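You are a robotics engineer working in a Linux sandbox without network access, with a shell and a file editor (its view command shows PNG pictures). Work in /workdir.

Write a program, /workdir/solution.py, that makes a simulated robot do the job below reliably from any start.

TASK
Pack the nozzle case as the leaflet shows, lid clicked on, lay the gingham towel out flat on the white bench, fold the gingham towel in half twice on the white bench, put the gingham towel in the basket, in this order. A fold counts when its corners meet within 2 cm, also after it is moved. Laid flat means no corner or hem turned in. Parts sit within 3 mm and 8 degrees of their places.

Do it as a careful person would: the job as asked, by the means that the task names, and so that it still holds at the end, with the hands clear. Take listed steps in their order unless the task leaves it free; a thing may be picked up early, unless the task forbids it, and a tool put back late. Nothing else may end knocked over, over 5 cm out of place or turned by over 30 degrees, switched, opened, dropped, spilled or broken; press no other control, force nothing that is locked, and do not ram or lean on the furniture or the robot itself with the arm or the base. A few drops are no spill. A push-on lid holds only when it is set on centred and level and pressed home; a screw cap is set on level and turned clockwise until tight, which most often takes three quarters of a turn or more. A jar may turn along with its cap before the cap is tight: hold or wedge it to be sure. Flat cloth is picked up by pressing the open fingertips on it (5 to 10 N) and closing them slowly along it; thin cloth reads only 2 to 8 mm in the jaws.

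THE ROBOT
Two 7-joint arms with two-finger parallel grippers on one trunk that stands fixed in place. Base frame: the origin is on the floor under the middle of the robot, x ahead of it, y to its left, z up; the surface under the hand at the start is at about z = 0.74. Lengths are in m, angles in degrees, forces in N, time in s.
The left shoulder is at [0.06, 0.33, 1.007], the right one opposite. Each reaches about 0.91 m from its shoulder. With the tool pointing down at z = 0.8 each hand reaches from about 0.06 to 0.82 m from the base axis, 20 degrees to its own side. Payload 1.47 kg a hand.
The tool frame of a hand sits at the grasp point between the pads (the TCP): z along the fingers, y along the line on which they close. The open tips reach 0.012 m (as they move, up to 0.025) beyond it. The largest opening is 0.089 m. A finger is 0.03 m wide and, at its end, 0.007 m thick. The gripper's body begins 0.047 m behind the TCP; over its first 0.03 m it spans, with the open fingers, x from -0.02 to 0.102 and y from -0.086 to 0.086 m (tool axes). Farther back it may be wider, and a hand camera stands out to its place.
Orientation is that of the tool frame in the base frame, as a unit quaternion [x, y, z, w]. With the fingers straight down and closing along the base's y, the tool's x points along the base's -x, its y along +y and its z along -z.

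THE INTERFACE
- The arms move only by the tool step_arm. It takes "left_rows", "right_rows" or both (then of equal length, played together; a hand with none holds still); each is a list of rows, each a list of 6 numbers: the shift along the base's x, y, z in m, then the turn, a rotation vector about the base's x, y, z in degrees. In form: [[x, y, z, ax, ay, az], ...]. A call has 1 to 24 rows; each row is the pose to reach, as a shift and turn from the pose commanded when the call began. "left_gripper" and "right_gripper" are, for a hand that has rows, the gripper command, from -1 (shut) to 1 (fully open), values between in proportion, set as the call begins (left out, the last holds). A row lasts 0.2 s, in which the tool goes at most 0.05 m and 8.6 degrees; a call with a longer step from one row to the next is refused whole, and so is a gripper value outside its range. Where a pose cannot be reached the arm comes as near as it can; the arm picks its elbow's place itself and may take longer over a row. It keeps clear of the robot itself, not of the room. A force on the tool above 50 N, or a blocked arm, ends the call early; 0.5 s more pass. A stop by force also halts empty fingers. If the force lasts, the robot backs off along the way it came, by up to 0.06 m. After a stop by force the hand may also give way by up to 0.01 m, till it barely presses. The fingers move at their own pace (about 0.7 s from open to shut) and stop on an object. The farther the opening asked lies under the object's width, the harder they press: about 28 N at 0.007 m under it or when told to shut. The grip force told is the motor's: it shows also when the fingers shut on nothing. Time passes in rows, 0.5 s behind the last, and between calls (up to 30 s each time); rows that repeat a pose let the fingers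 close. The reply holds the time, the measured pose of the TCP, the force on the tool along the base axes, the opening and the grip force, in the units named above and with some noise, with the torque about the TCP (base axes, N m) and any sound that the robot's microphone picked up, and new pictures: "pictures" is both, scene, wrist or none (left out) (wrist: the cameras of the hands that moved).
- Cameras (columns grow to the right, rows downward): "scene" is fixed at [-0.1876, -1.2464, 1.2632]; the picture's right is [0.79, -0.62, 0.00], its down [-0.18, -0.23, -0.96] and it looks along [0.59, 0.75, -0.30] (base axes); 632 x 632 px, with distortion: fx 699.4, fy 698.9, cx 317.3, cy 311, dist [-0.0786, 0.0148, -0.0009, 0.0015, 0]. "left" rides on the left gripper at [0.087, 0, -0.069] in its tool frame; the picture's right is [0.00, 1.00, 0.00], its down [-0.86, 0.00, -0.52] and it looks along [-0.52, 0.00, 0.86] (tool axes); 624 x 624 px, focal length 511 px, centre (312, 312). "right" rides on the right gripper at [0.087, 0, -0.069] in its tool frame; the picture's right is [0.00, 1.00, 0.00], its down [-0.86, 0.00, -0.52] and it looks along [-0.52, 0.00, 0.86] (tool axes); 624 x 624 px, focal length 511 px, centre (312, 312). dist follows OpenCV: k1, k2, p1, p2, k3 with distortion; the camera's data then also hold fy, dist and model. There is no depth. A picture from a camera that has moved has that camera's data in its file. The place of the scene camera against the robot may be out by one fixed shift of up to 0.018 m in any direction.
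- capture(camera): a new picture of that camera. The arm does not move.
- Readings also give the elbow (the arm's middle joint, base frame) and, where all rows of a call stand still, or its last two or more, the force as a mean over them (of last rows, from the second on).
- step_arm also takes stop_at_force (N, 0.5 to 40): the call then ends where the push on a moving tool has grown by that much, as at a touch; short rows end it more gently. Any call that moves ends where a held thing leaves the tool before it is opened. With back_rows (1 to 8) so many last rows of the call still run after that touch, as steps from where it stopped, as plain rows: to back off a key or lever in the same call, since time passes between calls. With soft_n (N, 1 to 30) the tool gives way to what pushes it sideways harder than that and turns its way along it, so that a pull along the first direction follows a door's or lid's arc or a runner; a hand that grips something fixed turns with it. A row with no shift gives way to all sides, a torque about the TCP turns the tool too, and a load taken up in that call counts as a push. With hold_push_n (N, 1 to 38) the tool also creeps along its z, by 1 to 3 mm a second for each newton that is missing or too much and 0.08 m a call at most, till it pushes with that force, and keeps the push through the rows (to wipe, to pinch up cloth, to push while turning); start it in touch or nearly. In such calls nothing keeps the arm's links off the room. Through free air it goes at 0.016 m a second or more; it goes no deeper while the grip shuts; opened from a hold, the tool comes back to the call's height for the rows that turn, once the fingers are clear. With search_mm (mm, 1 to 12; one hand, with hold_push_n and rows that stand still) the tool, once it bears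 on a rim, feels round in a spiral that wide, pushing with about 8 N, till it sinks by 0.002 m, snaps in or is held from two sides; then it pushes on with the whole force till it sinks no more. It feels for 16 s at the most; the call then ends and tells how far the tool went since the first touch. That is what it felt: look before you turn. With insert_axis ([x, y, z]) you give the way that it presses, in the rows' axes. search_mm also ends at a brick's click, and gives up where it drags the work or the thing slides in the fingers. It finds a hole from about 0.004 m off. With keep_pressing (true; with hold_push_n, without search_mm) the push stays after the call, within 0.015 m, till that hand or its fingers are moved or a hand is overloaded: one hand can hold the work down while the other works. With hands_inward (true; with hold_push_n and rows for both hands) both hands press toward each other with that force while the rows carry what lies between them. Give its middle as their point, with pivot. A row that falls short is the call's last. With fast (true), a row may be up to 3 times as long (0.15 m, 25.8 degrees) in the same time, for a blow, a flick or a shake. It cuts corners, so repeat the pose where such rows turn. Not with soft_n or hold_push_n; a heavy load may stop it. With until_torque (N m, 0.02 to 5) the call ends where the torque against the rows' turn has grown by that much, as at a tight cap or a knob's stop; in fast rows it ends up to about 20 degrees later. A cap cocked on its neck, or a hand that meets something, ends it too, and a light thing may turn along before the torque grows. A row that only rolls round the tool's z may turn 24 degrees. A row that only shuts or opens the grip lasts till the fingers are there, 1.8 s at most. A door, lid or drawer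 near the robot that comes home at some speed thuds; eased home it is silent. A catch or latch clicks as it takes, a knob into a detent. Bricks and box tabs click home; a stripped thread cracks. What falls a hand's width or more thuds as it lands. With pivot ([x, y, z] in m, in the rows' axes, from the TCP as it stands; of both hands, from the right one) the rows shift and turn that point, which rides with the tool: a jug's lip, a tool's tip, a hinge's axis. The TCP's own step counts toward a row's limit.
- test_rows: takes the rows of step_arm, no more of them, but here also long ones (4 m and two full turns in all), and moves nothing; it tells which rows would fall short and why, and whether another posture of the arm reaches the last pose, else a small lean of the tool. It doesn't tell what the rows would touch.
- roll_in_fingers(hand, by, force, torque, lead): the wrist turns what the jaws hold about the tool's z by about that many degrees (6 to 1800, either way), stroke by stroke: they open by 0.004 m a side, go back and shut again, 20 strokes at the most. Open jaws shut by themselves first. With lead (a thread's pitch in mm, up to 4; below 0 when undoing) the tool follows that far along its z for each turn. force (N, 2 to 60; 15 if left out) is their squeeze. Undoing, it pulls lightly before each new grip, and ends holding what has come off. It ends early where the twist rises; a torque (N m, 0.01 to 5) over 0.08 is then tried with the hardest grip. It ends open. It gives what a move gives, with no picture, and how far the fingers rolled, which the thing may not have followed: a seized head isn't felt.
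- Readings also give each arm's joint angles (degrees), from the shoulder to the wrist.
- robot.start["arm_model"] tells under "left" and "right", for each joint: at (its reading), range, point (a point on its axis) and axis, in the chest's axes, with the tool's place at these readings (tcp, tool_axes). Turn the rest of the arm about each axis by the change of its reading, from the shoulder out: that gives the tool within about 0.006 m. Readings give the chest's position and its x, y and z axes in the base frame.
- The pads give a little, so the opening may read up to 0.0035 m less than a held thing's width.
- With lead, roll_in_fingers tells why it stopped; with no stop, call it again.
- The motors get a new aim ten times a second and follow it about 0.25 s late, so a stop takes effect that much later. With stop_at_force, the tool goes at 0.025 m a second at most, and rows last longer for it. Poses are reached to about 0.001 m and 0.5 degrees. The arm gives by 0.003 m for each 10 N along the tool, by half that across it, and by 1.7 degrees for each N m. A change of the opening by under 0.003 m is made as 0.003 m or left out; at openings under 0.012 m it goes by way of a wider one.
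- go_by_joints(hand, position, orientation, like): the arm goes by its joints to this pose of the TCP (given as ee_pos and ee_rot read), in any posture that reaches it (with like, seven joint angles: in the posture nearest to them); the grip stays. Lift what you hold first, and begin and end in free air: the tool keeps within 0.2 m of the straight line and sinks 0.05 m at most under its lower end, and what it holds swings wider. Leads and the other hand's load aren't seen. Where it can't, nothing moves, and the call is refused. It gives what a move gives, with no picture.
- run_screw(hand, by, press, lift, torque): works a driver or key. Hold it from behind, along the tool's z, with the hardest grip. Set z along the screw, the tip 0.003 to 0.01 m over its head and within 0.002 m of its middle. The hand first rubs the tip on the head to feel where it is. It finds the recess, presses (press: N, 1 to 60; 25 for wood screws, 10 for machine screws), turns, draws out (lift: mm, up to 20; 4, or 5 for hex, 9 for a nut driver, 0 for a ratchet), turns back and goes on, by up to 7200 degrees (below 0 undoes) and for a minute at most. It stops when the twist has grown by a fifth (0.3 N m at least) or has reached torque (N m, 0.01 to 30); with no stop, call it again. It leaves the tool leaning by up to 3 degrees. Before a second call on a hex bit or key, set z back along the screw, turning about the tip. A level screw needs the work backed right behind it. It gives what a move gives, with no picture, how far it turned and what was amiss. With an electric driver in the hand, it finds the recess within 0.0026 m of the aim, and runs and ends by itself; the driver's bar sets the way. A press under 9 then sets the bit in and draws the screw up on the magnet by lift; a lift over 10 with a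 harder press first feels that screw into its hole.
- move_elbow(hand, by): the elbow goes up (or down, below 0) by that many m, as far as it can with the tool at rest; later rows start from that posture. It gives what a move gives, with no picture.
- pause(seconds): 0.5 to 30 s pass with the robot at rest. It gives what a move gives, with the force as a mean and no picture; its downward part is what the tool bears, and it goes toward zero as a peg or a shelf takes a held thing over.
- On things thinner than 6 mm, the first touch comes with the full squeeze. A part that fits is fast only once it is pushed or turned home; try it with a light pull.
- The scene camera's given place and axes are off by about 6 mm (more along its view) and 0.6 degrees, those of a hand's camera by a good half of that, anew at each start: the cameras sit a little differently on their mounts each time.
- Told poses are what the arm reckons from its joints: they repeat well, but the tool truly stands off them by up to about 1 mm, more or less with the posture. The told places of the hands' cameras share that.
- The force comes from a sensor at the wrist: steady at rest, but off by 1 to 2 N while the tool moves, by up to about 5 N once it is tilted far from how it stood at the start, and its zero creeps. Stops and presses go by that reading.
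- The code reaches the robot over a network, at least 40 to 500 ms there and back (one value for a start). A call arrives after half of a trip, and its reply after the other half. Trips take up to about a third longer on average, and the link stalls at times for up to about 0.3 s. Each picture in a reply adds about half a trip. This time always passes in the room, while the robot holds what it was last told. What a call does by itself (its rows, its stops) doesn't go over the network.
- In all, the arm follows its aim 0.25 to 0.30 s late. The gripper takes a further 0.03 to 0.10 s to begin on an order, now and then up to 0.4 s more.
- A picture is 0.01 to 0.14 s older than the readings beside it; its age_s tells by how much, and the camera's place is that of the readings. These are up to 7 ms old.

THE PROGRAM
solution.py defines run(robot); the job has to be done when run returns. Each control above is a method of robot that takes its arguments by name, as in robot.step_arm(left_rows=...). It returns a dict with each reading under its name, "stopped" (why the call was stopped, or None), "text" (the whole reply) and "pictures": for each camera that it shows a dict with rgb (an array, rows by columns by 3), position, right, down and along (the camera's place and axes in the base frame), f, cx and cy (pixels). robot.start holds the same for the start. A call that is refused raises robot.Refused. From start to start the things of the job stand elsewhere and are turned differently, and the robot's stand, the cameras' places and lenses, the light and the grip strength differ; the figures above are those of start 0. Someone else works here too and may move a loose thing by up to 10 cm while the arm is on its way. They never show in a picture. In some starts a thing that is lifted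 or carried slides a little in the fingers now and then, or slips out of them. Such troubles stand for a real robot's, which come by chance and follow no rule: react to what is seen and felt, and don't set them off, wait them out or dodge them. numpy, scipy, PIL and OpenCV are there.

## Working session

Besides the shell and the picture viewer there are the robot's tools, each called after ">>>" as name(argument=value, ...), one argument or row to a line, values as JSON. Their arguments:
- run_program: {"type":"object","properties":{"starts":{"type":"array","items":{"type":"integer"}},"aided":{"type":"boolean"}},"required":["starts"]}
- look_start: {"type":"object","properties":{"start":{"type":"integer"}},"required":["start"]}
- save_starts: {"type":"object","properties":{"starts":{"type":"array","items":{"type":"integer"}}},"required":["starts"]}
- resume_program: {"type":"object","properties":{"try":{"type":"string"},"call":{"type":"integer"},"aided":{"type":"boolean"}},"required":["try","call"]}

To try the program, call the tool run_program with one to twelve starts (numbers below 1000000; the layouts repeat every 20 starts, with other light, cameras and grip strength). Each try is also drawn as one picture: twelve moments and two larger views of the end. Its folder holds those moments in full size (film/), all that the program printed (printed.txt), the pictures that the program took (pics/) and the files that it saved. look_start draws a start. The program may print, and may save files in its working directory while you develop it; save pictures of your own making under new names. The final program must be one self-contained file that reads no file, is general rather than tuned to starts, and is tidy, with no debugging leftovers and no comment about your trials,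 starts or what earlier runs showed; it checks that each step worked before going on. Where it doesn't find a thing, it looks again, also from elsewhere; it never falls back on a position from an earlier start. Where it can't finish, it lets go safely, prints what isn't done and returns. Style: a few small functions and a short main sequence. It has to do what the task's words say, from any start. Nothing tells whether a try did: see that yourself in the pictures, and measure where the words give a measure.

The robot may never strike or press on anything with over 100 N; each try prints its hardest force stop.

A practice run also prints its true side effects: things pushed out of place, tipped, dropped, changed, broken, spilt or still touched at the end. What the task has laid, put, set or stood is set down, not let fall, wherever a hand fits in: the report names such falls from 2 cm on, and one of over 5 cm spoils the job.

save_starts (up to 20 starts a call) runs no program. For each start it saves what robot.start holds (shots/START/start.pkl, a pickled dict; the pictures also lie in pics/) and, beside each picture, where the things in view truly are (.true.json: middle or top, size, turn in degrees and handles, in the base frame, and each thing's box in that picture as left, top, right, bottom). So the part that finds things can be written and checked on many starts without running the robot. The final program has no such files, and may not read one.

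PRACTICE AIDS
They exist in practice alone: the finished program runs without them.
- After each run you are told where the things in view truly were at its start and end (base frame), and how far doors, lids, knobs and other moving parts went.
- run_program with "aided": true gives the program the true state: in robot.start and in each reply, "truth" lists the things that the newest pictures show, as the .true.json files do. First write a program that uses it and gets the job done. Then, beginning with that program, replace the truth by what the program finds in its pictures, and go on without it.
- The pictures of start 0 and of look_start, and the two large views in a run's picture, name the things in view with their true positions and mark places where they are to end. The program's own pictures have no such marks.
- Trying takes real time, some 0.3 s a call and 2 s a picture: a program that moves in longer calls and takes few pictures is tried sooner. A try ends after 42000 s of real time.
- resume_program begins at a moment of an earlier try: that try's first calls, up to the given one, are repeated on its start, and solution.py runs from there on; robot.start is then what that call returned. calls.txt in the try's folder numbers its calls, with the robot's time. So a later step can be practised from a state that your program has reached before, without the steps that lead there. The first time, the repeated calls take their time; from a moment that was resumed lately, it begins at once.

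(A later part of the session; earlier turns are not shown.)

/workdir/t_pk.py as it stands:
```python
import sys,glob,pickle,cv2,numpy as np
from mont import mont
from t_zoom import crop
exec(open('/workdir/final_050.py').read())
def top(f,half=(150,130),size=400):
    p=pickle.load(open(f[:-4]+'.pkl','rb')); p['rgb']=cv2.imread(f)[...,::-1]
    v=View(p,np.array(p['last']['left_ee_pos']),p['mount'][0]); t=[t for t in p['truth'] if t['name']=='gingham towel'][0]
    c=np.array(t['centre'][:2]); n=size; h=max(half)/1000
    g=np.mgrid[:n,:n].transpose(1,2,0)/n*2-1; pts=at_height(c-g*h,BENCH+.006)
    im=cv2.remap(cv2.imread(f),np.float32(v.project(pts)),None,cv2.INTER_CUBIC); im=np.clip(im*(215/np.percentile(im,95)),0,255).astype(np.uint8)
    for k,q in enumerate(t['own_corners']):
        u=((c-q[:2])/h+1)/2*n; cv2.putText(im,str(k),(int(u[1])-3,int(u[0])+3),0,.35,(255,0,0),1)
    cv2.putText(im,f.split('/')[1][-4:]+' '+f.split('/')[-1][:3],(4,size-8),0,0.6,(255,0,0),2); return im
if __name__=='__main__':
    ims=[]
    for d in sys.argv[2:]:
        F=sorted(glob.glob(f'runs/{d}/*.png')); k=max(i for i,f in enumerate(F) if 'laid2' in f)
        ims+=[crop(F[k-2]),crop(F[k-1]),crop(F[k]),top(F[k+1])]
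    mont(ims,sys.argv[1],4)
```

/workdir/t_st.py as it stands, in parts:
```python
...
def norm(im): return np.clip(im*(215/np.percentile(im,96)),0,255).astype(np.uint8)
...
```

```bash
cd /workdir && cat src/a_head.py src/b_arms.py src/d_see.py src/z_main.py
```

```text
"""Packs the nozzle case, then spreads the gingham towel, folds it twice and lays it in the basket."""
from collections import namedtuple
from contextlib import suppress
from itertools import product

import cv2
import numpy as np
from scipy.ndimage import map_coordinates
from scipy.spatial.transform import Rotation

BENCH = 0.74
WIDE = 0.089
BOTH, LEFT, RIGHT = ("left", "right"), ("left",), ("right",)
SHOULDER = {"left": np.array([0.06, 0.33, 1.007]), "right": np.array([0.06, -0.33, 1.007])}
MOUNT = np.array([0.0, -0.0388, -0.104])


class Setback(Exception):
    """A step did not go as planned; the caller looks again and tries anew."""


# ---------------------------------------------------------------- geometry

def unit(angle):
    return np.stack([np.cos(np.radians(angle)), np.sin(np.radians(angle))], -1)


def heading(v):
    return np.degrees(np.arctan2(v[1], v[0]))


def wrap(angle, about=0.0, period=360.0):
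    return about + (angle - about + period / 2) % period - period / 2


def at_height(xy, z):
    return np.concatenate([xy, np.broadcast_to(z, np.shape(xy)[:-1])[..., None]], -1)


def pose(xy, z, yaw=180.0, pitch=0.0):
    """Tool pose; the camera faces towards yaw, and a pitch of -31 makes it look straight down."""
    return np.array([xy[0], xy[1], z, yaw, pitch, 0.0])


def rotation(p):
    return Rotation.from_euler("ZYX", [p[3], -p[4], p[5]], degrees=True) * Rotation.from_quat([0, 1, 0, 0])


def strain(hand, p, elbow_limit=1.0):
    """1 where a pose is too far out, -1 where it folds the arm up or puts its elbow too far left, else 0."""
    along = rotation(p).apply([0, 0, 1])
    wrist = p[:3] - 0.247 * along - SHOULDER[hand]
    if np.hypot(wrist @ along, np.linalg.norm(np.cross(wrist, along)) - 0.076) > (0.64 if p[2] < 0.8 else 0.63):
        return 1
    out = np.linalg.norm(wrist[:2])
    span = np.hypot(out - 0.076, wrist[2])
    upper_arm = np.arctan2(wrist[2], out - 0.076) + np.arccos(np.clip((span - 0.035 / span) / 0.594, -1, 1))
    elbow = SHOULDER[hand][1] + 0.297 * np.cos(upper_arm) * wrist[1] / out
    return -int(p[2] > 0.9 and out < 0.26 or 0.82 < p[2] < 1.15 and elbow > elbow_limit)


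def leaned(hand, p, elbow_limit=1.0):
    """The pose with the tool leaned as far as the arm needs to reach it."""
    way, out = strain(hand, p, elbow_limit), heading(p[:2] - SHOULDER[hand][:2])
    for lean in range(0, 50, 2):
        q = p + np.r_[0, 0, 0, 0, way * lean * unit(out - p[3])]
        if strain(hand, q, elbow_limit) * way <= 0:
            break
    return q


def overhead(hand, xy, z):
    """The pose in which the hand's camera looks at a point of the bench from this height, straight down if it can."""
    for slant in range(0, 32, 3):
        p = pose(np.add(xy, [(z - BENCH) * np.tan(np.radians(slant)), 0]), z, 180, slant - 31)
        p[:3] -= rotation(p).apply([0.087, 0, -0.069])
        if strain(hand, p) >= 0:
            break
    return p


def search(score, guess, span, steps=7, rounds=5):
    """Coarse-to-fine grid search; returns the best parameters and their score."""
    grid = np.array(list(product(np.linspace(-1, 1, steps), repeat=len(guess))))
    for level in range(rounds):
        tries = guess + grid * span * (2.5 / steps) ** level
        scores = score(tries)
        guess = tries[np.argmax(scores)]
    return guess, scores.max()


# ---------------------------------------------------------------- cameras and arms

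class View:
    """One picture of a hand camera, which stands off the TCP by mount (in the camera's axes)."""

    def __init__(self, picture, tcp, mount):
        self.rgb = picture["rgb"].astype(np.float32)
        self.grey = self.rgb.mean(2)
        self.axes = np.array([picture["right"], picture["down"], picture["along"]])
        self.position = tcp + mount @ self.axes
        self.f, self.centre = picture["f"], np.array([picture["cx"], picture["cy"]]) - 0.5

    def project(self, points):
        local = (points - self.position) @ self.axes.T
        return self.f * local[..., :2] / np.maximum(local[..., 2:], 1e-3) + self.centre

    def sees(self, points, margin=0):
        return np.all(np.abs(self.project(points) - self.centre) < self.centre - margin, -1)

    def sample(self, image, points):
        pixels = self.project(points)
        return map_coordinates(image, [pixels[..., 1], pixels[..., 0]], order=1, mode="nearest")

    def on_plane(self, pixels, z):
        rays = at_height((pixels - self.centre) / self.f, 1.0) @ self.axes
        return self.position[:2] + rays[..., :2] * (z - self.position[2]) / np.minimum(rays[..., 2:], -1e-3)


def fit_mount(picture, tcp, turn):
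    """Where the hand's camera really sits, from the outline of the wide open fingers."""
    view, along = View(picture, tcp, MOUNT), np.linspace(0.15, 0.9, 12)[:, None]
    edge = np.array([-0.015, 0.045, 0.012]) + np.vstack([along * [0.03, 0, 0], along * [0, 0, -0.012]])
    edge = np.vstack([edge, edge * [1, -1, 1]])
    outward = np.tile(np.repeat([[0, 0, 1.0], [-1, 0, 0]], 12, 0), (2, 1))
    points = np.array([tcp + turn.apply(edge + outward * d / 1000) for d in (0.4, 1.2, 4, -0.4, -1.2, -4)])
    dark = np.median(view.sample(view.grey, tcp + turn.apply(edge * [0.3, 1, 0])))
    light = np.clip((view.grey - dark) / (dark + 30), 0.2, 1.2)

    def score(mounts):
        values = view.sample(light, points - ((mounts - MOUNT) @ view.axes)[:, None, None])
        return (values[:, :3] - values[:, 3:]).mean((1, 2))
    return search(score, MOUNT, np.array([0.008, 0.008, 0.014]), steps=9)


class Arms:
    """Absolute poses and calibrated pictures on top of the robot's relative rows."""

    def __init__(self, robot):
        self.robot, self.last = robot, robot.start
        self.yaw = {"left": 180 + self.last["left_joint angles"][6], "right": 180 - self.last["right_joint angles"][6]}
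        self.mount = {hand: (MOUNT, 0.0) for hand in BOTH}
        self.elbow_limit = 0.385
        for hand in BOTH:
            if hand in self.last["pictures"]:
                self.view(hand)

    def at(self, hand):
        turn = Rotation.from_quat(self.last[hand + "_ee_rot"]) * Rotation.from_quat([0, 1, 0, 0]).inv()
        yaw, pitch, roll = turn.as_euler("ZYX", degrees=True)
        return np.r_[self.last[hand + "_ee_pos"], wrap(yaw, self.yaw[hand]), -pitch, roll]

    def opening(self, hand):
        return self.last[hand + "_opening"]

    def view(self, hand):
        picture, here = self.last["pictures"][hand], self.at(hand)
        if self.opening(hand) > WIDE - 0.001 and self.mount[hand][1] < 0.9:
            self.mount[hand] = max(self.mount[hand], fit_mount(picture, here[:3], rotation(here)), key=lambda m: m[1])
        return View(picture, here[:3], self.mount[hand][0])

    def look(self, hand):
        self.hold([hand], pictures="wrist")
        return self.view(hand)

    def play(self, rows, width=None, **options):
        """Plays equally long lists of poses; tells whether a touch that was asked for ended them."""
        call = dict(options)
        for hand, poses in rows.items():
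            here = self.at(hand)
            call[hand + "_rows"] = [
                np.r_[p[:3] - here[:3], (rotation(p) * rotation(here).inv()).as_rotvec(degrees=True)].tolist()
                for p in poses]
            if width is not None:
                call[hand + "_gripper"] = float(np.clip(2 * width / WIDE - 1, -1, 1))
        self.last = self.robot.step_arm(**call)
        self.yaw.update({hand: self.at(hand)[3] for hand in rows})
        stop = self.last["stopped"]
        if stop and "stop_at_force" in options and "changed by" in stop:
            return True
        if stop and not ("hold_push_n" in options and "held thing" in stop):
            raise Setback(stop)
        off = max(np.linalg.norm(self.at(hand)[:3] - poses[-1][:3]) for hand, poses in rows.items())
        if off > 0.015 and "hold_push_n" not in options:
            raise Setback("a pose was out of reach")
        return False

    def raise_elbow(self):
        """Brings the left elbow back over its arm, where it is clear of the wall."""
        if abs(self.last["left_joint angles"][2]) > 20:
            self.last = self.robot.move_elbow(hand="left", by=0.2)

    def unwind(self, hand):
        """Takes the twist out of an upper arm that has wound itself up; for a hand in free air at a yaw of 180."""
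        joints, here = self.last[hand + "_joint angles"], self.at(hand)
        if abs(joints[2]) > 40:
            swing = float(wrap(joints[0] + joints[2]))
            with suppress(self.robot.Refused):
                self.last = self.robot.go_by_joints(hand=hand, position=here[:3].tolist(),
                                                    orientation=rotation(here).as_quat().tolist(),
                                                    like=[swing, -15, 0, joints[3], 0, joints[5], swing])

    def move(self, paths, step=0.048, rest=0, **options):
        """Moves one or both hands in straight lines through a pose or a list of poses, minding the left elbow."""
        ways = {hand: [self.at(hand)] + [leaned(hand, p, self.elbow_limit) for p in np.atleast_2d(path)]
                for hand, path in paths.items()}
        rows = {hand: [] for hand in ways}
        for leg in range(1, len(next(iter(ways.values())))):
            spans = [way[leg] - way[leg - 1] for way in ways.values()]
            count = max(max(np.linalg.norm(s[:3]) / step, np.linalg.norm(s[3:]) / 7.0) for s in spans)
            for hand, way in ways.items():
                rows[hand] += list(np.linspace(way[leg - 1], way[leg], max(int(np.ceil(count)), 1) + 1)[1:])
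        rows = {hand: poses + poses[-1:] * rest for hand, poses in rows.items()}
        near_wall = "left" in rows and self.elbow_limit < 0.5 and self.opening("left") > 0.03 and step > 0.04
        part = 5 if near_wall else 24
        for first in range(0, len(next(iter(rows.values()))), part):
            if "left" in rows and self.last["left_elbow"][1] > 0.385:
                self.raise_elbow()
            if self.play({hand: poses[first:first + part] for hand, poses in rows.items()}, **options):
                return True
        return False

    def rise(self, hands, by, **options):
        return self.move({hand: self.at(hand) + [0, 0, by, 0, 0, 0] for hand in hands}, **options)

    def hold(self, hands, rows=1, **options):
        return self.play({hand: [self.at(hand)] * rows for hand in hands}, **options)


# ---------------------------------------------------------------- seeing the bench, the towel and the basket

TOWEL = np.array([0.473, 0.312])
BASKET, RIM = np.array([0.231, 0.306]), 0.785
Bench = namedtuple("Bench", "front middle half")


def disc(mm):
    return cv2.getStructuringElement(cv2.MORPH_ELLIPSE, (2 * mm + 1, 2 * mm + 1))


class Plan:
    """A view redrawn from straight above, one pixel a millimetre, with x down the rows."""

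    def __init__(self, view, centre=None, half=(300, 330), z=BENCH + 0.002):
        self.origin = (view.position[:2] + [0.04, 0] if centre is None else centre) - np.array(half) / 1000
        points = at_height(self.origin + np.mgrid[:2 * half[0] + 1, :2 * half[1] + 1].transpose(1, 2, 0) / 1000, z)
        white = np.median(view.rgb[view.grey > np.percentile(view.grey, 85)], 0)
        pixels = np.float32(view.project(points))
        rgb = cv2.remap(view.rgb / white, pixels, None, cv2.INTER_LINEAR, borderValue=(0.7,) * 3)
        red, green, blue = np.log(cv2.GaussianBlur(rgb, (0, 0), 1) + 0.06).transpose(2, 0, 1)
        self.grey, self.brown = (red + green + blue) / 3, green - blue
        self.pink = np.minimum(red - green, (red + 2 * blue) / 3 - green + 0.03)

    def towel(self):
        red = cv2.dilate(cv2.erode(np.uint8(self.pink > 0.26), disc(1)), disc(22))
        return cv2.morphologyEx(red * (self.pink > 0.075), cv2.MORPH_CLOSE, disc(14))

    def outline(self, mask):
        """The outline of the largest patch of a mask, in the base frame; None if there is none to speak of."""
        outlines = cv2.findContours(np.uint8(mask), cv2.RETR_EXTERNAL, cv2.CHAIN_APPROX_NONE)[0]
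        outlines = [outline for outline in outlines if cv2.contourArea(outline) > 0.01 * mask.size]
        return self.origin + max(outlines, key=cv2.contourArea)[:, 0, ::-1] / 1000 if outlines else None


def free_bench(view):
    """The bench's front edge, and the middle and half the width of the free space around the towel, or None."""
    plan = Plan(view)
    towel = plan.towel()
    if plan.outline(towel) is None:
        return None
    middle = int(np.nonzero(towel)[1].mean())
    profile = np.median(np.exp(plan.grey[:, max(middle - 120, 0):middle + 120]), 1)
    front = np.argmax(profile[6:350] - profile[:344]) + 3
    grey = cv2.GaussianBlur(plan.grey, (0, 0), 1)
    edges = (np.abs(2 * grey - np.roll(grey, 4, 1) - np.roll(grey, -4, 1)) > 0.12) > cv2.dilate(towel, disc(25))
    taken = np.r_[0, np.flatnonzero(edges[front + 40:front + 340].sum(0) > 8), len(grey.T)]
    right, left = plan.origin[1] + np.array([taken[taken <= middle].max(), taken[taken > middle].min()]) / 1000
    return Bench(plan.origin[0] + front / 1000, (left + right) / 2, (left - right) / 2)


def find_basket(view):
    """The middle of the basket and the heading of its length; None unless all of it is seen."""
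    plan = Plan(view, z=RIM)
    outline = plan.outline(cv2.morphologyEx(np.uint8(plan.brown > 0.2), cv2.MORPH_OPEN, disc(2)))
    if outline is not None:
        centre, size, angle = cv2.minAreaRect(np.float32(outline))
        if np.all(np.abs(np.sort(size) - BASKET) < 0.015):
            return np.r_[centre, wrap(angle + 90 * (size[0] < size[1]), period=180)]


Shape = namedtuple("Shape", "outline corners sides blunt area")


def towel_shape(view, z=BENCH + 0.002):
    """The towel's corners (near left, near right, far right, far left), the sides after them and how blunt they are."""
    plan = Plan(view, z=z)
    outline = plan.outline(plan.towel())
    if outline is None:
        return None
    outwards = wrap(cv2.minAreaRect(np.float32(outline))[2], period=90) + np.array([135, 225, 315, 45])
    corners = outline[np.argmax(outline @ unit(outwards).T, 0)]
    blunt = []
    for corner, outward in zip(corners, outwards):
        around = outline[np.linalg.norm(outline - corner, axis=1) < 0.06] - corner
        blunt.append((around @ unit(outward + np.array([-45, 45])).T).max(0).sum() / np.sqrt(2))
    sides = np.linalg.norm(np.roll(corners, -1, 0) - corners, axis=1)
    return Shape(outline, corners, sides, np.array(blunt), cv2.contourArea(np.float32(outline)) / TOWEL.prod())


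def lies_in(shape, basket):
    if shape is None or shape.area < 0.2:
        return False
    return np.all(np.abs((shape.outline - basket[:2]) @ unit(basket[2] + np.array([90, 0])).T) < BASKET / 2 + 0.004)


def middle_line(shape):
    """The near and far ends of the line half way between the towel's left and right sides."""
    near, far = shape.corners[:2].mean(0), shape.corners[2:].mean(0)
    axes, length = unit(heading(far - near) + np.array([0, 90])), np.linalg.norm(far - near)
    local = (shape.outline - near) @ axes.T
    local = local[np.abs(local[:, 0] / length - 0.5) < 0.4]
    line = np.mean([np.polyfit(*local[local[:, 1] * side > 0].T, 1) for side in (-1, 1)], 0)
    return [near + np.array([along, np.polyval(line, along)]) @ axes for along in (0, length)]


def corner_shift(close, corner, outward, z=BENCH + 0.002, within=0.025):
    """How far a corner of the towel lies off its expected place in a close view; None if it is not there."""
    plan = Plan(close, corner, (int(1000 * within) + 35,) * 2, z)
    outline = plan.outline(plan.towel())
    if outline is not None:
        astray = np.maximum(np.linalg.norm(outline - corner, axis=1) - within - 0.005, 0)
        out = (outline - corner) @ unit(outward) - astray / 2
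        shift = outline[out > out.max() - 0.0015].mean(0) - corner
        return shift if np.linalg.norm(shift) < within else None


def weave_shift(close, far, spot):
    """How far the checks at a spot of a far view lie off it in a close view; None unless the two agree."""
    fit = cv2.matchTemplate(Plan(close, spot, (41, 41)).pink, Plan(far, spot, (30, 30)).pink, cv2.TM_CCOEFF_NORMED)
    return (np.array(np.unravel_index(fit.argmax(), fit.shape)) - 11) / 1000 if fit.max() > 0.55 else None


def red_stripe(view, start, turn, z, period):
    """Where the first red stripe lies to the right of a line through start, as a share of the pattern's period."""
    out = np.arange(0.002, 0.05, 0.0005)
    points = start + out[:, None, None] * unit(turn - 90) + np.linspace(-0.015, 0.015, 31)[:, None] * unit(turn)
    red = view.sample(np.log(view.rgb[..., 0] + 10) - np.log(view.rgb[..., 1] + 10), at_height(points, z)).mean(1)

    def score(tries):
        return np.corrcoef(red, np.cos(2 * np.pi * (out / tries[:, :1] - tries[:, 1:])))[0, 1:]
    return search(score, np.array([period, 0]), np.array([0.2 * period, 0.5]), steps=15, rounds=3)[0][1]


def stripe_at_crest(view, tips, turn):
    """The same for the crest of the loop that a half turned over makes, left of the fingertips; None if not seen."""
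    plan, axes = Plan(view, tips + 0.07 * unit(turn + 90), (70, 110), BENCH + 0.025), unit(turn + np.array([0, 90]))
    outline = plan.outline(plan.towel())
    along, left = np.zeros((2, 0)) if outline is None else axes @ (outline - tips).T
    crest = (left > 0.05) & (np.abs(along + 0.005) < 0.015)
    if crest.sum() > 20:
        slope, offset = np.polyfit(along[crest] + 0.005, left[crest], 1)
        return red_stripe(view, tips + [-0.005, offset] @ axes, turn + np.degrees(slope), BENCH + 0.025, 0.038)


# ---------------------------------------------------------------- the job

def attempt(step, recover, arms, *args, tries=3):
    """Runs a step; after a setback the hands let go safely and the step begins anew with a look."""
    for left in reversed(range(tries)):
        try:
            return step(arms, *args)
        except (Setback, arms.robot.Refused):
            recover(arms)
            if not left:
                raise


def run(robot):
    arms = Arms(robot)
    to_do = ["pack the nozzles", "click the lid on", "lay the towel flat", "fold it twice", "put it in the basket"]
    try:
        case = attempt(pack_nozzles, stand_down, arms)
        to_do.pop(0)
        attempt(close_lid, stand_down, arms, case)
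        to_do.pop(0)
        bench = attempt(find_bench, lift_clear, arms)
        for step in (flatten, fold_twice, stow):
            attempt(step, lift_clear, arms, bench, tries=2)
            to_do.pop(0)
        print("The case is packed and shut, and the towel lies folded in the basket.")
    except (Setback, robot.Refused) as trouble:
        print(f"Stopped: {trouble}. Not done: {', '.join(to_do)}.")
```

```bash
cd /workdir && cat m_p4.py flipdev.py m_f3.py f3var.py q3.py sum4.py t_shear.py t_seq.py t_call.py; ls runs | tail -30
```

```text
exec(open('/workdir/m_cl.py').read())
exec(open('/workdir/flipdev.py').read())
OUT[0]=lambda *a: log('TELL',*a)
_stow=stow
def stow(arms,bench):
    _stow(arms,bench); tell(arms,'basket')
LIMIT=540
def truth(arms,tag):
    r=arms.robot.capture(camera='scene'); name,q=save(arms,'scene',r['pictures']['scene'],tag); q['truth']=r.get('truth'); pickle.dump(q,open(name+'.pkl','wb'))
    T=[t for t in r.get('truth') or [] if t['name']=='gingham towel']
    return (np.array(T[0]['own_corners'])*1000,T[0]['top_z']*1000-740) if T else (np.zeros((4,3)),0)
OUT=[print]
def tell(arms,tag):
    C,top=truth(arms,tag); R=(C-C.mean(0)).round().astype(int)
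    OUT[0](tag,'%.0f/%.0f'%tuple(max(np.linalg.norm((a-b)[:k]) for a in C for b in C) for k in (2,3)),'y',*R[:,1],'x',*R[:,0],'z',*(C[:,2]-740).round().astype(int),'t%.0f'%top,'o',*['%.1f'%(arms.opening(h)*1000) for h in BOTH])
WN=[0]
def snap(arms,tag,hand='left'):
    WN[0]+=1; p=arms.robot.capture(camera=hand)['pictures'][hand]; q=dict(p); cv2.imwrite('w%02d_%s.png'%(WN[0],tag),q.pop('rgb')[...,::-1]); q['tcp']=arms.at(hand); q['mount']=arms.mount[hand]; pickle.dump(q,open('w%02d_%s.pk'%(WN[0],tag),'wb'))
ARMS=[None]; INFLIP=[0]
_cs=corner_shift
def corner_shift(close,corner,outward,*z):
    r=_cs(close,corner,outward,*z)
    if INFLIP[0]:
        C,_=truth(ARMS[0],'x'); seen=(corner+(0 if r is None else r))*1000; near=C[np.argsort(np.linalg.norm(C[:,:2]-seen,axis=1))[:2],:2]
        WN[0]+=1; cv2.imwrite('w%02d_see.png'%WN[0],close.rgb[...,::-1].astype("uint8")); pickle.dump((close.__dict__|{'rgb':close.rgb.astype('uint8'),'grey':None},corner,outward,z),open('w%02d_see.pk'%WN[0],'wb'))
        SEEN.append('(%s|%s)'%('None' if r is None else '%.0f,%.0f'%tuple(r*1000),'%.0f,%.0f'%tuple(seen-near.mean(0)) if np.linalg.norm(seen-near.mean(0))<60 else ''))
    return r
SEEN=[]
_ts=take_side
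def take_side(arms,shape):
    r=_ts(arms,shape); snap(arms,'shut'); C,_=truth(arms,'shut'); C=C[np.argsort(np.linalg.norm(C[:,:2]-r*1000,axis=1))[:2]]
    OUT[0]('shut',*['%.0f,%.0f,%.0f'%tuple(c-np.r_[r*1000,740]) for c in C[np.argsort(-C[:,2])]],'o',*['%.1f'%(arms.opening(h)*1000) for h in BOTH]); return r
_fa=fold_again
def fold_again(arms,bench,view,shape):
    ARMS[0]=arms; INFLIP[0]=1; SEEN.clear(); tell(arms,'once')
    _hold=arms.hold
    def hold(hands,*a,**k):
        if k.get('width')==.018: snap(arms,'placed'); snap(arms,'placedX','right')
        return _hold(hands,*a,**k)
    arms.hold=hold
    try: _fa(arms,bench,view,shape)
    finally: INFLIP[0]=0; del arms.hold; OUT[0]('seen',*SEEN); OUT[0]('pull',*PULL); del PULL[1:]
    tell(arms,'laid')
FILM=[0]
_carry0=carry
def carry(arms,grip,stops,**o):
    if not FILM[0]: return _carry0(arms,grip,stops,**o)
    snap(arms,'c')
    for s in stops:
        mid=np.mean(list(grip.values()),0)[:3]
        if len(stops)==4 and s is not stops[-1]: grip=_carry0(arms,grip,[(*(mid+s[:3])/2,0)],**o); truth(arms,'carry'); snap(arms,'c')
        grip=_carry0(arms,grip,[s],**o); truth(arms,'carry')
    return grip
def pulled(arms,stripe,ahead):
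    C,top=truth(arms,'pull'); snap(arms,'pull'); p=arms.at('left'); tip=(p[:3]+rotation(p).apply([0,0,FINGER]))*1000; b=C[np.argsort(C[:,2])[:2]].mean(0)
    PULL.append('%s@%.0f/%.0f'%('None' if ahead is None else '%.2f'%ahead,tip[1],b[1])); PULL[0]='s%.2f'%stripe
PULL=['']
def mark(arms,tag,hand='left',*a):
    if tag=='pull': return pulled(arms,*a)
    if tag in ('tip','crease','handed'): tell(arms,tag) if tag=='crease' else truth(arms,tag); snap(arms,tag,hand)
def mark0(arms,tag,hand='left'): tell(arms,tag) if tag not in ('down',) else truth(arms,tag); snap(arms,tag,hand)
_rel=release
def release(arms,grip,*a):
    if arms.at('left')[1]>.3 and len(grip)==1: OUT[0]('end o %.1f'%(arms.opening('left')*1000)); snap(arms,'end')
    _rel(arms,grip,*a)
import json
exec(open('/workdir/flipdev.py').read())
exec(open('/workdir/f3var.py').read())
def run(robot):
    Q=json.load(open('/workdir/queue.json')); v=Q.pop(0); json.dump(Q,open('/workdir/queue.json','w')); print(v)
    arms=Arms(robot); arms.yaw={'left':180,'right':180}
    if os.path.exists(f'/workdir/shots/{START}/start.pkl'):
        class R: start=pickle.load(open(f'/workdir/shots/{START}/start.pkl','rb'))
        arms.mount={h:(m[0],1) for h,m in Arms(R).mount.items()}
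    bench=Bench(*v.get('bench',(.3,.05,.255)))
    arms.elbow_limit=bench.middle+bench.half+BASKET[0]-.06
    try: experiment(arms,bench,v)
    except (Setback,KeyError) as e: print('SETBACK',e)
def sh(arms,tag):
    C,_=truth(arms,tag); L,R=arms.at('left')[:3]*1000,arms.at('right')[:3]*1000; w=(L-R)[:2]/np.linalg.norm((L-R)[:2]); n=np.array([w[1],-w[0]])
    a=(C[:,:2]-(L+R)[:2]/2)@w; b=(C[:,:2]-(L+R)[:2]/2)@n; top=[0,3] if b[[0,3]].mean()>b[[1,2]].mean() else [1,2]; top=TOP[0]; bot=[i for i in range(4) if i not in top]
    print(tag,'s %.1f (%.0f %.0f)'%(a[top].mean()-a[bot].mean(),a[top].mean(),a[bot].mean()),'n',*b.round().astype(int),'z',*(C[:,2]-740).round().astype(int),'gap %.0f'%np.linalg.norm(L-R))
TOP=[None]
def fold1(arms,bench,view,shape,v):
    too_far = strain("right", pose(shape.corners[2:].mean(0) - 0.02 * AHEAD, CLOTH + FINGER)) > 0
    side, length = v.get('side',1 if too_far else -1), TOWEL[0] / 2 - 0.02; TOP[0]=[1,2] if side>0 else [0,3]
    yaws = {hand: 180 - 90 * (OUTER[hand] + side) for hand in BOTH[::side]}
    grip, turn = over_middle(arms, view, shape, yaws, v.get('ins',(0.024, 0.024)))
    pinch(arms, grip, (0.031, 0.018, 0), 8); sh(arms,'pinch')
    check_hold(arms, grip, (0.001, 0.001))
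    room, top = bench.half - TOWEL[1] / 2 - 0.02, BENCH + length + 0.035
    end = np.clip([0.36, 0.04], [bench.front + 0.07, bench.middle - room], [bench.front + 0.1, bench.middle - 0.015])
    sw=v.get('sw',20)
    grip = carry(arms, grip, [(*middle_of(grip), top, sw * side - turn)], step=0.035,rest=3); sh(arms,'lift')
    grip = carry(arms, grip, [(bench.front + 0.22, end[1], top, (90-sw) * side)], step=0.035,rest=3); sh(arms,'turned')
    grip=leaning(grip, 55, -end); way=-AHEAD; drag=.02; dy=v.get('dy',0)*ASIDE
    grip = carry(arms, grip, [(*end - (length + drag + .03) * way+dy, BENCH + length + 0.03, 0)], step=0.04, rest=3); sh(arms,'hang')
    grip=carry(arms, grip, [(*end - (length+drag-.02) * way, BENCH + length-.015, 0)], step=0.04); sh(arms,'foot')
    grip=carry(arms, grip, [(*end - back * way, BENCH + up, 0) for back, up in [(0.04,.033),(0,.015)]], step=0.04); sh(arms,'laid')
    release(arms,grip, 0.02); tell(arms,'once')
def flat_shear(arms,tag):
    C,top=truth(arms,tag); z=C[:,2]-740; C=C[:,:2]; a=(C[0]-C[1]+C[3]-C[2])/2; b=(C[3]-C[0]+C[2]-C[1])/2
    print(tag,'shear %.1f'%(-(a@b)/np.linalg.norm(b)),'sides',np.linalg.norm(np.roll(C,-1,0)-C,axis=1).round(),'z',z,'t%.0f'%top)
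def square0(arms,bench,shape,v):
    flat_shear(arms,'before')
    grip={'left':inside(bench,shape,FAR,.025,.03)['left'],'right':inside(bench,shape,NEAR,.025,.03)['right']}
    reach(arms,grip,[.08],width=0)
    touch_down(arms,grip); arms.hold(BOTH,rows=3,hold_push_n=v.get('push',5))
    arms.move({h:arms.at(h)+np.r_[OUTER[h]*v['sq']*unit(v.get('dir',57)),0,0,0,0] for h in BOTH},step=.004,hold_push_n=v.get('push',5),rest=1)
    print('F',arms.last['left_contact_force'],arms.last['right_contact_force']); flat_shear(arms,'pulled')
    arms.rise(BOTH,.08); flat_shear(arms,'after')
def tips(arms,hand):
    p=arms.at(hand); return np.r_[p[:3]+rotation(p).apply([0,0,FINGER]),p[3:]]
def experiment(arms,bench,v):
    P.update(v.get('P',{}))
    arms.yaw={h:float(wrap(arms.at(h)[3],180)) for h in BOTH}
    if 'regrip' in v:
        arms.yaw['right']=405; t=tips(arms,'left'); edge=t[:3]-rotation(t).apply([0,0,.025]); raised=tips(arms,'right'); tell(arms,'U')
        for lean in v['regrip']:
            arms.hold(LEFT,width=.035); reach(arms,{'left':np.r_[edge,t[3],25,lean]},[-.025],step=.008,stop_at_force=4)
            for w in (.035,.02,0): arms.hold(LEFT,width=w)
            mark(arms,'crease')
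            if arms.opening('left')<.007: break
        to_basket(arms,hand_over(arms,edge,raised,t[3]-180),np.array(v['basket'])); tell(arms,'basket'); return
    if 'xp' in v:
        shape=survey(arms,bench)[1]; near,far=shape.corners[[0,3]]; turn=heading(far-near); along,across,yaw,push,lean,W=v['xp']
        grip={"right": pose(near + along * unit(turn) + across * unit(turn - 90), CLOTH, yaw + turn)}
        arms.move({"left": pose(far + 0.08 * ASIDE, 0.95), "right": pose(near - 0.12 * ASIDE, 0.92, yaw + turn)})
        hover(arms, grip, W[0], lambda _, view: corner_shift(view, near, turn + 135, BENCH + 0.008))
        g=leaning(grip, lean, unit(turn + 90)); touch_down(arms,g); arms.hold(g,rows=3,hold_push_n=push); snap(arms,'k','right')
        for w in W[1:]: arms.hold(g,rows=1+(w==0),hold_push_n=push,width=w); snap(arms,'k','right')
        print('X',arms.opening('right')); raise_side(arms,shape,grip,35,20); snap(arms,'k','right'); tell(arms,'raised'); print('X',arms.opening('right'))
        corner=take_corners(arms,far + 0.014 * unit(turn + 140),turn+20,0); snap(arms,'k'); tell(arms,'Y'); return
    if 'probe' in v:
        arms.yaw['right']=360
        for dx,dy,lx,px in v['probe']:
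            G={h:tips(arms,h) for h in BOTH}; G={h:np.r_[p[:2]+[dx,dy],BENCH+.017,p[3:]] for h,p in G.items()}; G['right'][4:]=px,lx; G['right'][1]-=.018
            call={}
            for h in BOTH:
                p,here=by_tips(h,G[h]),arms.at(h); call[h+'_rows']=[np.r_[p[:3]-here[:3],(rotation(p)*rotation(here).inv()).as_rotvec(degrees=True)].tolist()]
            print(dx,dy,lx,px,G['right'][:2],arms.robot.test_rows(**call)['text'][:330])
        return
    if v.get('sq'): square(arms,bench,survey(arms,bench)[1],v)
    if v.get('only')==1: return fold1(arms,bench,*survey(arms,bench),v)
    if v.get('only')==2:
        try: fold_again(arms,bench,*survey(arms,bench))
        except Setback as e: print('SETBACK',e,arms.at('left'),arms.at('right'),[l for l in arms.last['text'].split('\n') if 'joint' in l or 'short' in l or 'reach' in l]); return
    else: fold_twice(arms,bench)
    if v.get('stow',1): stow(arms,bench); tell(arms,'basket')
import json,sys
Q=json.load(open('/workdir/queue.json'))
json.dump(Q+[eval('dict('+a+')') for a in sys.argv[1:]],open('/workdir/queue.json','w'))
import sys,glob,re
# sum4.py RUN [starts]: one compact story per try
for d in sorted(glob.glob(f'runs/{sys.argv[1]}_*')):
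    if len(sys.argv)>2 and d[-2:] not in sys.argv[2:]: continue
    out=[]
    for l in open(d+'/log.txt'):
        l=l.strip(); w=l.split()
        if l.startswith('STATE') and (w[1].startswith(('spread','start')) or w[1] in('flat',) or 'miss' in w[1]): out.append(w[1].replace('spread','')+':'+w[-1][1:4 if w[-1][0]=='0' else 3] if w[-1][0]=='0' else w[1].replace('spread','')+':1')
        elif l.startswith('TELL'):
            if w[1]=='once': out.append('\n   once y%s x%s z%s'%(','.join(w[4:8]),','.join(w[9:13]),','.join(w[14:18])))
            elif w[1] in('laid','basket'): out.append('%s %s y%s x%s z%s'%(w[1].upper(),w[2],','.join(w[4:8]),','.join(w[9:13]),','.join(w[14:18])))
            elif w[1]=='shut': out.append('Y'+w[-2]+' X'+w[-1])
            elif w[1]=='crease': out.append('cr'+w[-2]+'/'+w[-1])
            elif w[1]=='pull': out.append('pull['+' '.join(x.split('@')[0].replace('0.','.') for x in w[3:])+']')
            elif w[1]=='end': out.append('end'+w[-1])
        elif l.startswith(('SETBACK','TIMEOUT')): out.append('!'+re.sub(r"Setback|[()']|SETBACK ",'',l)[:48])
        elif l.startswith('STEP') and w[1] in('put_down',): out.append('[pd]')
    print(d[-4:],*out)
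import glob,sys,re,numpy as np
# t_shear.py RUN: parallelogram shear (as mm of s) and face at each survey
for run in sys.argv[1].split(','):
  for d in sorted(glob.glob(f'runs/{run}_*')):
    out=[]; C=None
    for l in open(d+'/log.txt'):
        if 'TRUE towel' in l: C=np.array(eval(l.split('towel')[1].split('top')[0]))[:,:2]*1000
        if l.startswith('STEP fold_once'): out.append('|')
        if l.startswith('TELL once'):
            w=l.split(); y=np.array(w[4:8],float); z=np.array(w[14:18],float); top=[0,3] if z[[0,3]].sum()>z[[1,2]].sum() else [1,2]
            out.append('once03-12 %.0f'%(y[[0,3]].mean()-y[[1,2]].mean())); break
        if l.startswith('STATE') and C is not None and w_ok(l) if 0 else l.startswith('STATE') and float(l.split()[-1] if l.split()[-1][0] in '01' else 0)>.85:
            a=(C[0]-C[1]+C[3]-C[2])/2; b=(C[3]-C[0]+C[2]-C[1])/2; face='+' if np.cross(np.r_[b,0],np.r_[a,0])[2]>0 else '-'
            sh=-(a@b)/np.linalg.norm(b)*(1 if face=='+' else -1)
            out.append('%s%s%.0f'%(l.split()[1].replace('spread','')[:4]+':',face+' ',sh))
    print(d[-4:],*out)
import glob,pickle,sys,numpy as np
# t_seq.py RUN: top-minus-bottom offset (m) and outer-minus-inner along the packet's own axis at each scene picture after the flip
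for d in sorted(glob.glob(f'runs/{sys.argv[1]}_*')):
    F=sorted(glob.glob(d+'/[0-9]*_scene_*.pkl')); K=[i for i,f in enumerate(F) if f.endswith('_laid.pkl')]
    if not K: continue
    out=[]
    for f in F[K[-1]:]:
        tag=f.split('_')[-1][:-4]; p=pickle.load(open(f,'rb')); T=[t for t in p['truth'] or [] if t['name']=='gingham towel']
        if not T or tag in('pinched3','tip'): continue
        C=np.array(T[0]['own_corners'])*1000; y=C[:,1]
        if abs(y[0]-y[1])+abs(y[2]-y[3])>60: continue
        out.append('%s %.0f(%.0f,%.0f)o%.0f'%(tag[:4],y[:2].mean()-y[2:].mean(),y[1]-y[0],y[3]-y[2],p['last']['left_opening']*1000))
    print(d[-4:],*out)
import sys,glob,re
# t_call.py RUN [starts]: call numbers at which the steps began, and the bench
for d in sorted(glob.glob(f'runs/{sys.argv[1]}_*')):
    if len(sys.argv)>2 and d[-2:] not in sys.argv[2:]: continue
    C=[l.split() for l in open(d+'/calls.txt')]; L=open(d+'/log.txt').read().split('\n'); out=[]
    for l in L:
        if l.startswith('STEP') and l.split()[1] not in('pack_nozzles',):
            t=float(l.split()[2]); out.append(l.split()[1]+'@'+[c[0] for c in C if abs(float(c[1])-t)<.06][0])
    b=[l for l in L if 'free_bench' in l][-1].split('=')[1].strip(' ()').split()
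    print(d[5:],*out,'bench=(%s)'%','.join(x[:-1] for x in b))
090_start1607
090_start1610
090_start1613
090_start1614
090_start1615
090_start1619
091_start1606
092_start1606
093_start1606
094_start1601
095_start1606
096_start1601
097_start1700
097_start1701
097_start1702
097_start1703
097_start1704
097_start1706
097_start1707
097_start1710
097_start1712
097_start1713
097_start1714
097_start1718
098_start1703
099_start1712
100_start1713
101_start1712
102_start1712
103_start1713
```

```bash
cd /workdir && ls runs/101_start1712 runs/102_start1712 && cat runs/101_start1712/printed.txt runs/102_start1712/printed.txt; python3 sum4.py 097; python3 t_shear.py 097; cat t_st.py
```

```text
runs/101_start1712:
001_left_overview.pkl
001_left_overview.png
002_scene_raised.pkl
002_scene_raised.png
003_scene_Y.pkl
003_scene_Y.png
calls.txt
film
film.png
log.txt
pics
printed.txt
solution.py
w01_k.pk
w01_k.png
w02_k.pk
w02_k.png
w03_k.pk
w03_k.png
w04_k.pk
w04_k.png
w05_k.pk
w05_k.png
w06_k.pk
w06_k.png

runs/102_start1712:
001_left_overview.pkl
001_left_overview.png
002_scene_raised.pkl
002_scene_raised.png
003_scene_Y.pkl
003_scene_Y.png
calls.txt
film
film.png
log.txt
pics
printed.txt
solution.py
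w01_k.pk
w01_k.png
w02_k.pk
w02_k.png
w03_k.pk
w03_k.png
w04_k.pk
w04_k.png
w05_k.pk
w05_k.png
w06_k.pk
w06_k.png
w07_k.pk
w07_k.png
{'bench': [0.343, 0.01, 0.255], 'xp': [0.008, 0.013, 360, 10, 0, [0.04, 0.028, 0.016, 0]]}
X 0.0025
raised 315/315 y -158 -155 156 157 x 7 9 -23 8 z 5 8 8 1 t136 o 88.9 2.5
X 0.0025
Y 313/313 y -156 -152 152 156 x 6 9 -20 4 z 4 8 12 1 t136 o 2.5 2.5
{'bench': [0.343, 0.01, 0.255], 'xp': [0.018, 0.016, 360, 10, 0, [0.046, 0.036, 0.026, 0.016, 0]]}
X 0.0065
raised 313/313 y -156 -155 154 157 x 2 4 -18 13 z 5 8 5 1 t132 o 88.9 2.9
X 0.0029
Y 306/306 y -153 -150 152 152 x 3 6 -18 10 z 5 8 10 1 t132 o 2.5 2.9
1700 start:.21 f1:.88 n1:.99 flat:.96 
   once y155,161,-156,-160 x1,2,-2,0 z4,4,2,4 Y3.6 X4.8 pull[.08] LAID 9/11 y-2,5,0,-3 x-2,4,-2,0 z9,9,1,7 cr3.6/2.8 end4.0 BASKET 13/13 y-3,6,1,-4 x-3,6,-2,-2 z12,13,7,11
1701 start:.21 [pd] f1miss:.21 f1:.91 n1:.99 flat:.98 
   once y155,158,-157,-156 x4,2,-6,-2 z10,10,7,10 Y2.8 X5.2 pull[.36] LAID 9/10 y-5,-4,4,4 x0,1,-1,1 z9,10,6,9 cr3.2/3.2 end3.6 BASKET 16/16 y-9,-3,7,6 x0,3,-1,-3 z7,9,7,8
1702 start:.21 f1:.89 n1:.98 flat:.97 
   once y152,158,-148,-162 x6,-1,-2,-2 z8,9,1,10 Y3.5 X7.3 pull[-.07] LAID 10/14 y-2,3,4,-6 x0,1,-1,1 z12,12,1,11 cr3.5/2.4 end4.1 BASKET 8/10 y0,4,0,-4 x2,-1,-3,1 z14,15,6,13
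1703 start:.21 f1:.89 n1:.98 flat:1 
   once y155,159,-157,-158 x3,2,-3,-3 z2,1,3,9 Y2.9 X6.7 pull[-.00] LAID 10/14 y-2,6,0,-2 x-4,2,0,0 z13,13,1,10 fold2miss:.25 cr10.1/2.4 end10.1 BASKET 20/22 y-6,14,-3,-4 x-2,0,0,2 z19,20,6,17
1704 start:.21 f1:.91 n1:.99 flat:1 
   once y157,159,-158,-158 x3,1,-3,-1 z2,1,4,12 Y3.1 X6.4 pull[-.07] LAID 14/16 y-4,9,-2,-3 x-4,2,0,1 z12,13,2,12 cr3.6/2.0 end3.9 BASKET 13/13 y-5,8,0,-3 x-2,1,-1,1 z14,16,6,13
1706 start:.21 f1:.90 n1:.99 flat:.99 
   once y154,158,-156,-158 x5,8,-9,-4 z4,3,4,6 Y2.8 X6.9 pull[-.04] LAID 11/11 y-4,4,1,-2 x-4,3,-1,2 z10,11,5,11 cr3.6/2.0 end3.6 BASKET 8/9 y-4,4,3,-2 x-2,0,2,2 z14,14,10,14
1707 start:.21 f1:.85 n1:.99 flat:1 
   once y154,160,-155,-160 x3,-1,-2,-1 z4,4,6,10 Y2.8 X7.1 pull[-.02] LAID 9/10 y-2,5,1,-4 x0,2,-2,0 z7,10,3,6 cr2.8/2.8 fold2miss:.24 cr3.7/3.7 end3.7 BASKET 9/10 y-3,5,0,-3 x1,3,-3,-1 z12,15,8,10
1710 start:.21 f1:.98 n1:.99 flat:.98 
   once y154,161,-156,-158 x4,0,-2,-2 z2,1,2,8 Y2.8 X6.8 pull[-.07] LAID 14/19 y-1,7,-2,-5 x-2,6,-2,-2 z15,16,1,9 cr4.0/2.8 end4.4 BASKET 16/16 y-4,9,-1,-4 x-2,6,-2,-2 z14,14,6,12
1712 start:.21 f1:.88 n1:.99 flat:1 
   once y-158,-157,158,158 x-1,1,2,-1 z5,8,13,1 !fold_again missed a layer of the towel pull[] [pd] fold2miss:.50 
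   once y-161,-156,160,156 x0,2,-4,2 z4,8,11,1 !fold_again missed a layer of the towel pull[] [pd] fold2miss:.50 
   once y-160,-156,160,157 x0,2,-2,0 z4,8,12,1 Y2.9 X3.6 pull[.01] LAID 11/25 y-4,1,-2,5 x-2,0,-2,4 z2,5,6,24 cr3.2/2.2 end4.0 !TIMEOUT
1713 start:.21 f1:.88 n1:.99 flat:.98 
   once y155,157,-152,-160 x5,3,-2,-5 z3,2,1,13 Y3.6 X6.7 !fold_again a pose was out of reach pull[] [pd] fold2miss:.39 fold2miss:.39 f1:.43 f1:.57 f1:.45 !TIMEOUT
1714 start:.21 f1:.91 n1:.99 flat:1 
   once y-158,-156,159,156 x-2,0,2,0 z1,5,13,1 !fold_again missed a layer of the towel pull[] [pd] fold2miss:.51 
   once y-163,-154,163,153 x-3,1,-4,5 z1,5,11,1 Y2.4 X3.7 pull[-.35 -.31 -.30 -.25 -.14] LAID 51/51 y-1,19,-29,12 x-2,6,-10,6 z1,3,6,8 cr3.1/2.0 !TIMEOUT
1718 start:.21 f1:.98 n1:.99 flat:.97 
   once y154,160,-154,-160 x4,-1,-2,-2 z9,10,2,9 Y3.5 X6.8 pull[.32] LAID 8/8 y-4,4,1,-2 x-1,0,0,1 z5,6,1,4 cr3.5/4.8 end4.0 BASKET 8/8 y-4,4,2,-2 x1,1,-1,0 z10,11,6,8
1700 f1:+ -26 teas:+ -38 wipe:+ -38 n1:+ 11 wipe:+ 5 wipe:+ 4 squa:+ -18 flat:+ -18 | once03-12 -5
1701 f1:+ 22 wipe:+ 23 n1:+ 17 teas:+ 10 wipe:+ 7 squa:+ -9 flat:+ -7 | once03-12 -1
1702 f1:+ 11 wipe:+ 11 n1:+ 16 wipe:+ 9 squa:+ -11 flat:+ -11 | once03-12 -10
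1703 f1:+ 1 wipe:+ 1 n1:+ 9 wipe:+ 5 wipe:+ 4 squa:+ -4 flat:+ -1 | once03-12 -2
1704 f1:+ 8 wipe:+ 9 n1:+ 9 wipe:+ 6 wipe:+ 5 squa:+ -2 flat:+ -2 | once03-12 -1
1706 f1:+ 15 wipe:+ 16 n1:+ 10 wipe:+ 5 wipe:+ 5 squa:+ -9 flat:+ -7 | once03-12 -3
1707 f1:+ -28 wipe:+ -27 n1:+ 6 wipe:+ 5 squa:+ -6 flat:+ -5 | once03-12 -6
1710 f1:+ 10 wipe:+ -17 n1:+ 9 wipe:+ 4 squa:+ -7 flat:+ -7 | once03-12 -4
1712 f1:+ -9 wipe:+ -9 n1:+ 6 wipe:+ 4 squa:+ -3 flat:+ -1 | once03-12 -0
1713 f1:+ 18 wipe:+ 17 n1:+ 11 wipe:+ 8 squa:+ -9 flat:+ -7 | once03-12 -5
1714 f1:+ 10 wipe:+ 12 n1:+ 9 wipe:+ 5 wipe:+ 5 squa:+ -4 flat:+ -2 | once03-12 -2
1718 f1:+ 13 wipe:+ 14 n1:+ 18 wipe:+ 10 squa:+ -12 flat:+ -13 | once03-12 -6
import cv2,glob,numpy as np,sys,pickle
from t_pk import top
# t_st.py RUN wristtags scenetags [ntop]: strip of wrist pictures, scene crops and the last top views
def norm(im): return np.clip(im*(215/np.percentile(im,96)),0,255).astype(np.uint8)
def sc(f,h=80):
    p=pickle.load(open(f[:-4]+'.pkl','rb')); im=cv2.imread(f); t=[t for t in p['truth'] or [] if t['name']=='gingham towel']
    if not t: return im
    q=(np.array(t[0]['centre'])+[0,0,.02]-p['position'])@np.array([p['right'],p['down'],p['along']]).T; c=p['f']*q[:2]/q[2]+[p['cx'],p['cy']]; s=300/2/h
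    return norm(cv2.warpAffine(im,np.array([[s,0,150-s*c[0]],[0,s,150-s*c[1]]]),(300,300),flags=cv2.INTER_CUBIC))
if __name__=='__main__':
  ims=[]
  for run in sys.argv[1].split(','):
   for d in sorted(glob.glob(f'runs/{run}*')):
    tag=lambda f:f.split('_')[-1][:-4]; n=len(ims)
    ims+=[norm(cv2.imread(f)[130:520,117:507]) for f in sorted(glob.glob(d+'/w*.png')) if tag(f) in sys.argv[2].split(',')]
    ims+=[sc(f) for f in sorted(glob.glob(d+'/[0-9]*_scene_*.png')) if tag(f) in sys.argv[3].split(',')]
    k=int(sys.argv[4]) if len(sys.argv)>4 else 1
    for f in sorted(glob.glob(d+'/[0-9]*_left_*.png'))[::-1][:k][::-1]:
        try: ims.append(top(f))
        except Exception: ims.append(cv2.imread(f))
    ims[n:]=[cv2.resize(i,(220,220),interpolation=cv2.INTER_AREA) for i in ims[n:]]
    if len(ims)>n: cv2.putText(ims[n],d[-4:],(3,14),0,.5,(255,0,0),1)
  c=6; ims+=[ims[0]*0]*(-len(ims)%c)
  cv2.imwrite('v/a.png',np.vstack([np.hstack(ims[i:i+c]) for i in range(0,len(ims),c)]))
```

```bash
cd /workdir && python3 -c "
import cv2,glob,numpy as np
from t_st import norm
ims=[]
for d in ('101','102'):
    F=sorted(glob.glob(f'runs/{d}_start1712/w*.png'))
    if d=='102': F=[F[0],F[2],F[3],F[4],F[5],F[6]]
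    ims.append(np.hstack([cv2.resize(norm(cv2.imread(f)[180:500,152:472]),(260,260),interpolation=cv2.INTER_AREA) for f in F]))
cv2.imwrite('v/a.png',np.vstack(ims))"
```

```text
(no output)
```

View /workdir/v/a.png

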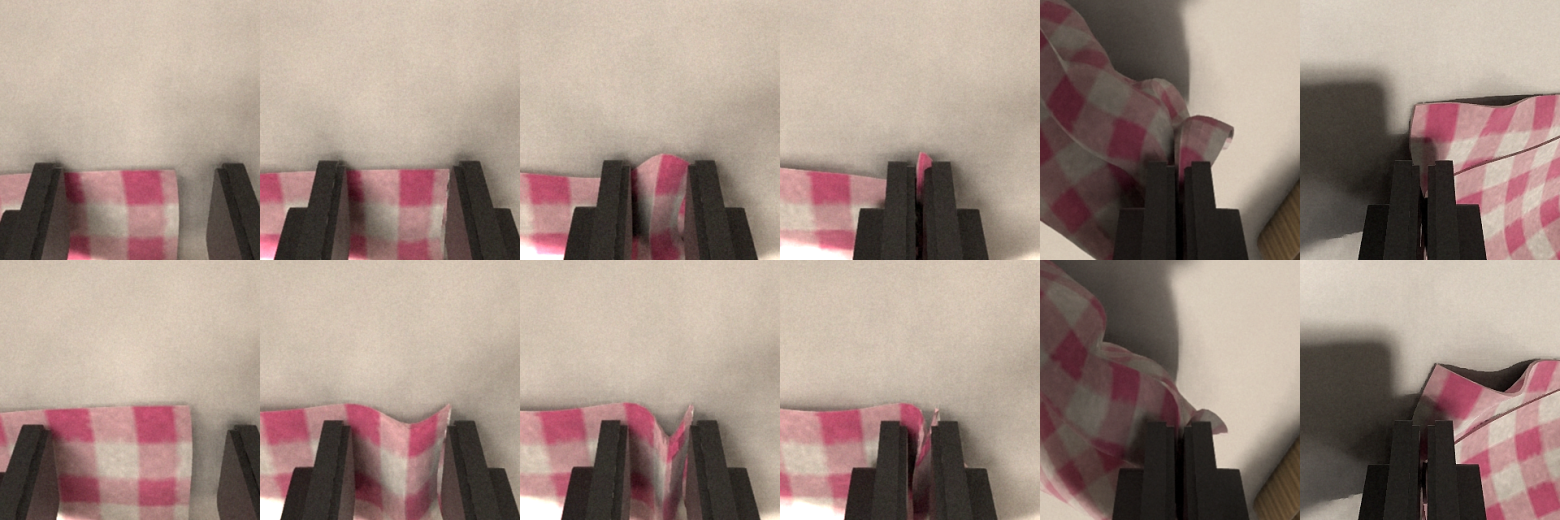

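```bash
cd /workdir && python3 -c "
import cv2,glob,numpy as np
from t_st import norm
ims=[]
for d in sorted(glob.glob('runs/097_*')):
    F=sorted(glob.glob(d+'/w*_see.png'))
    im=norm(cv2.imread(F[0])[190:390,212:412]); im=cv2.resize(im,(260,260),interpolation=cv2.INTER_CUBIC); cv2.putText(im,d[-4:],(3,14),0,.5,(255,0,0),1); ims.append(im)
cv2.imwrite('v/a.png',np.vstack([np.hstack(ims[:6]),np.hstack(ims[6:])]))"
```

```text
(no output)
```

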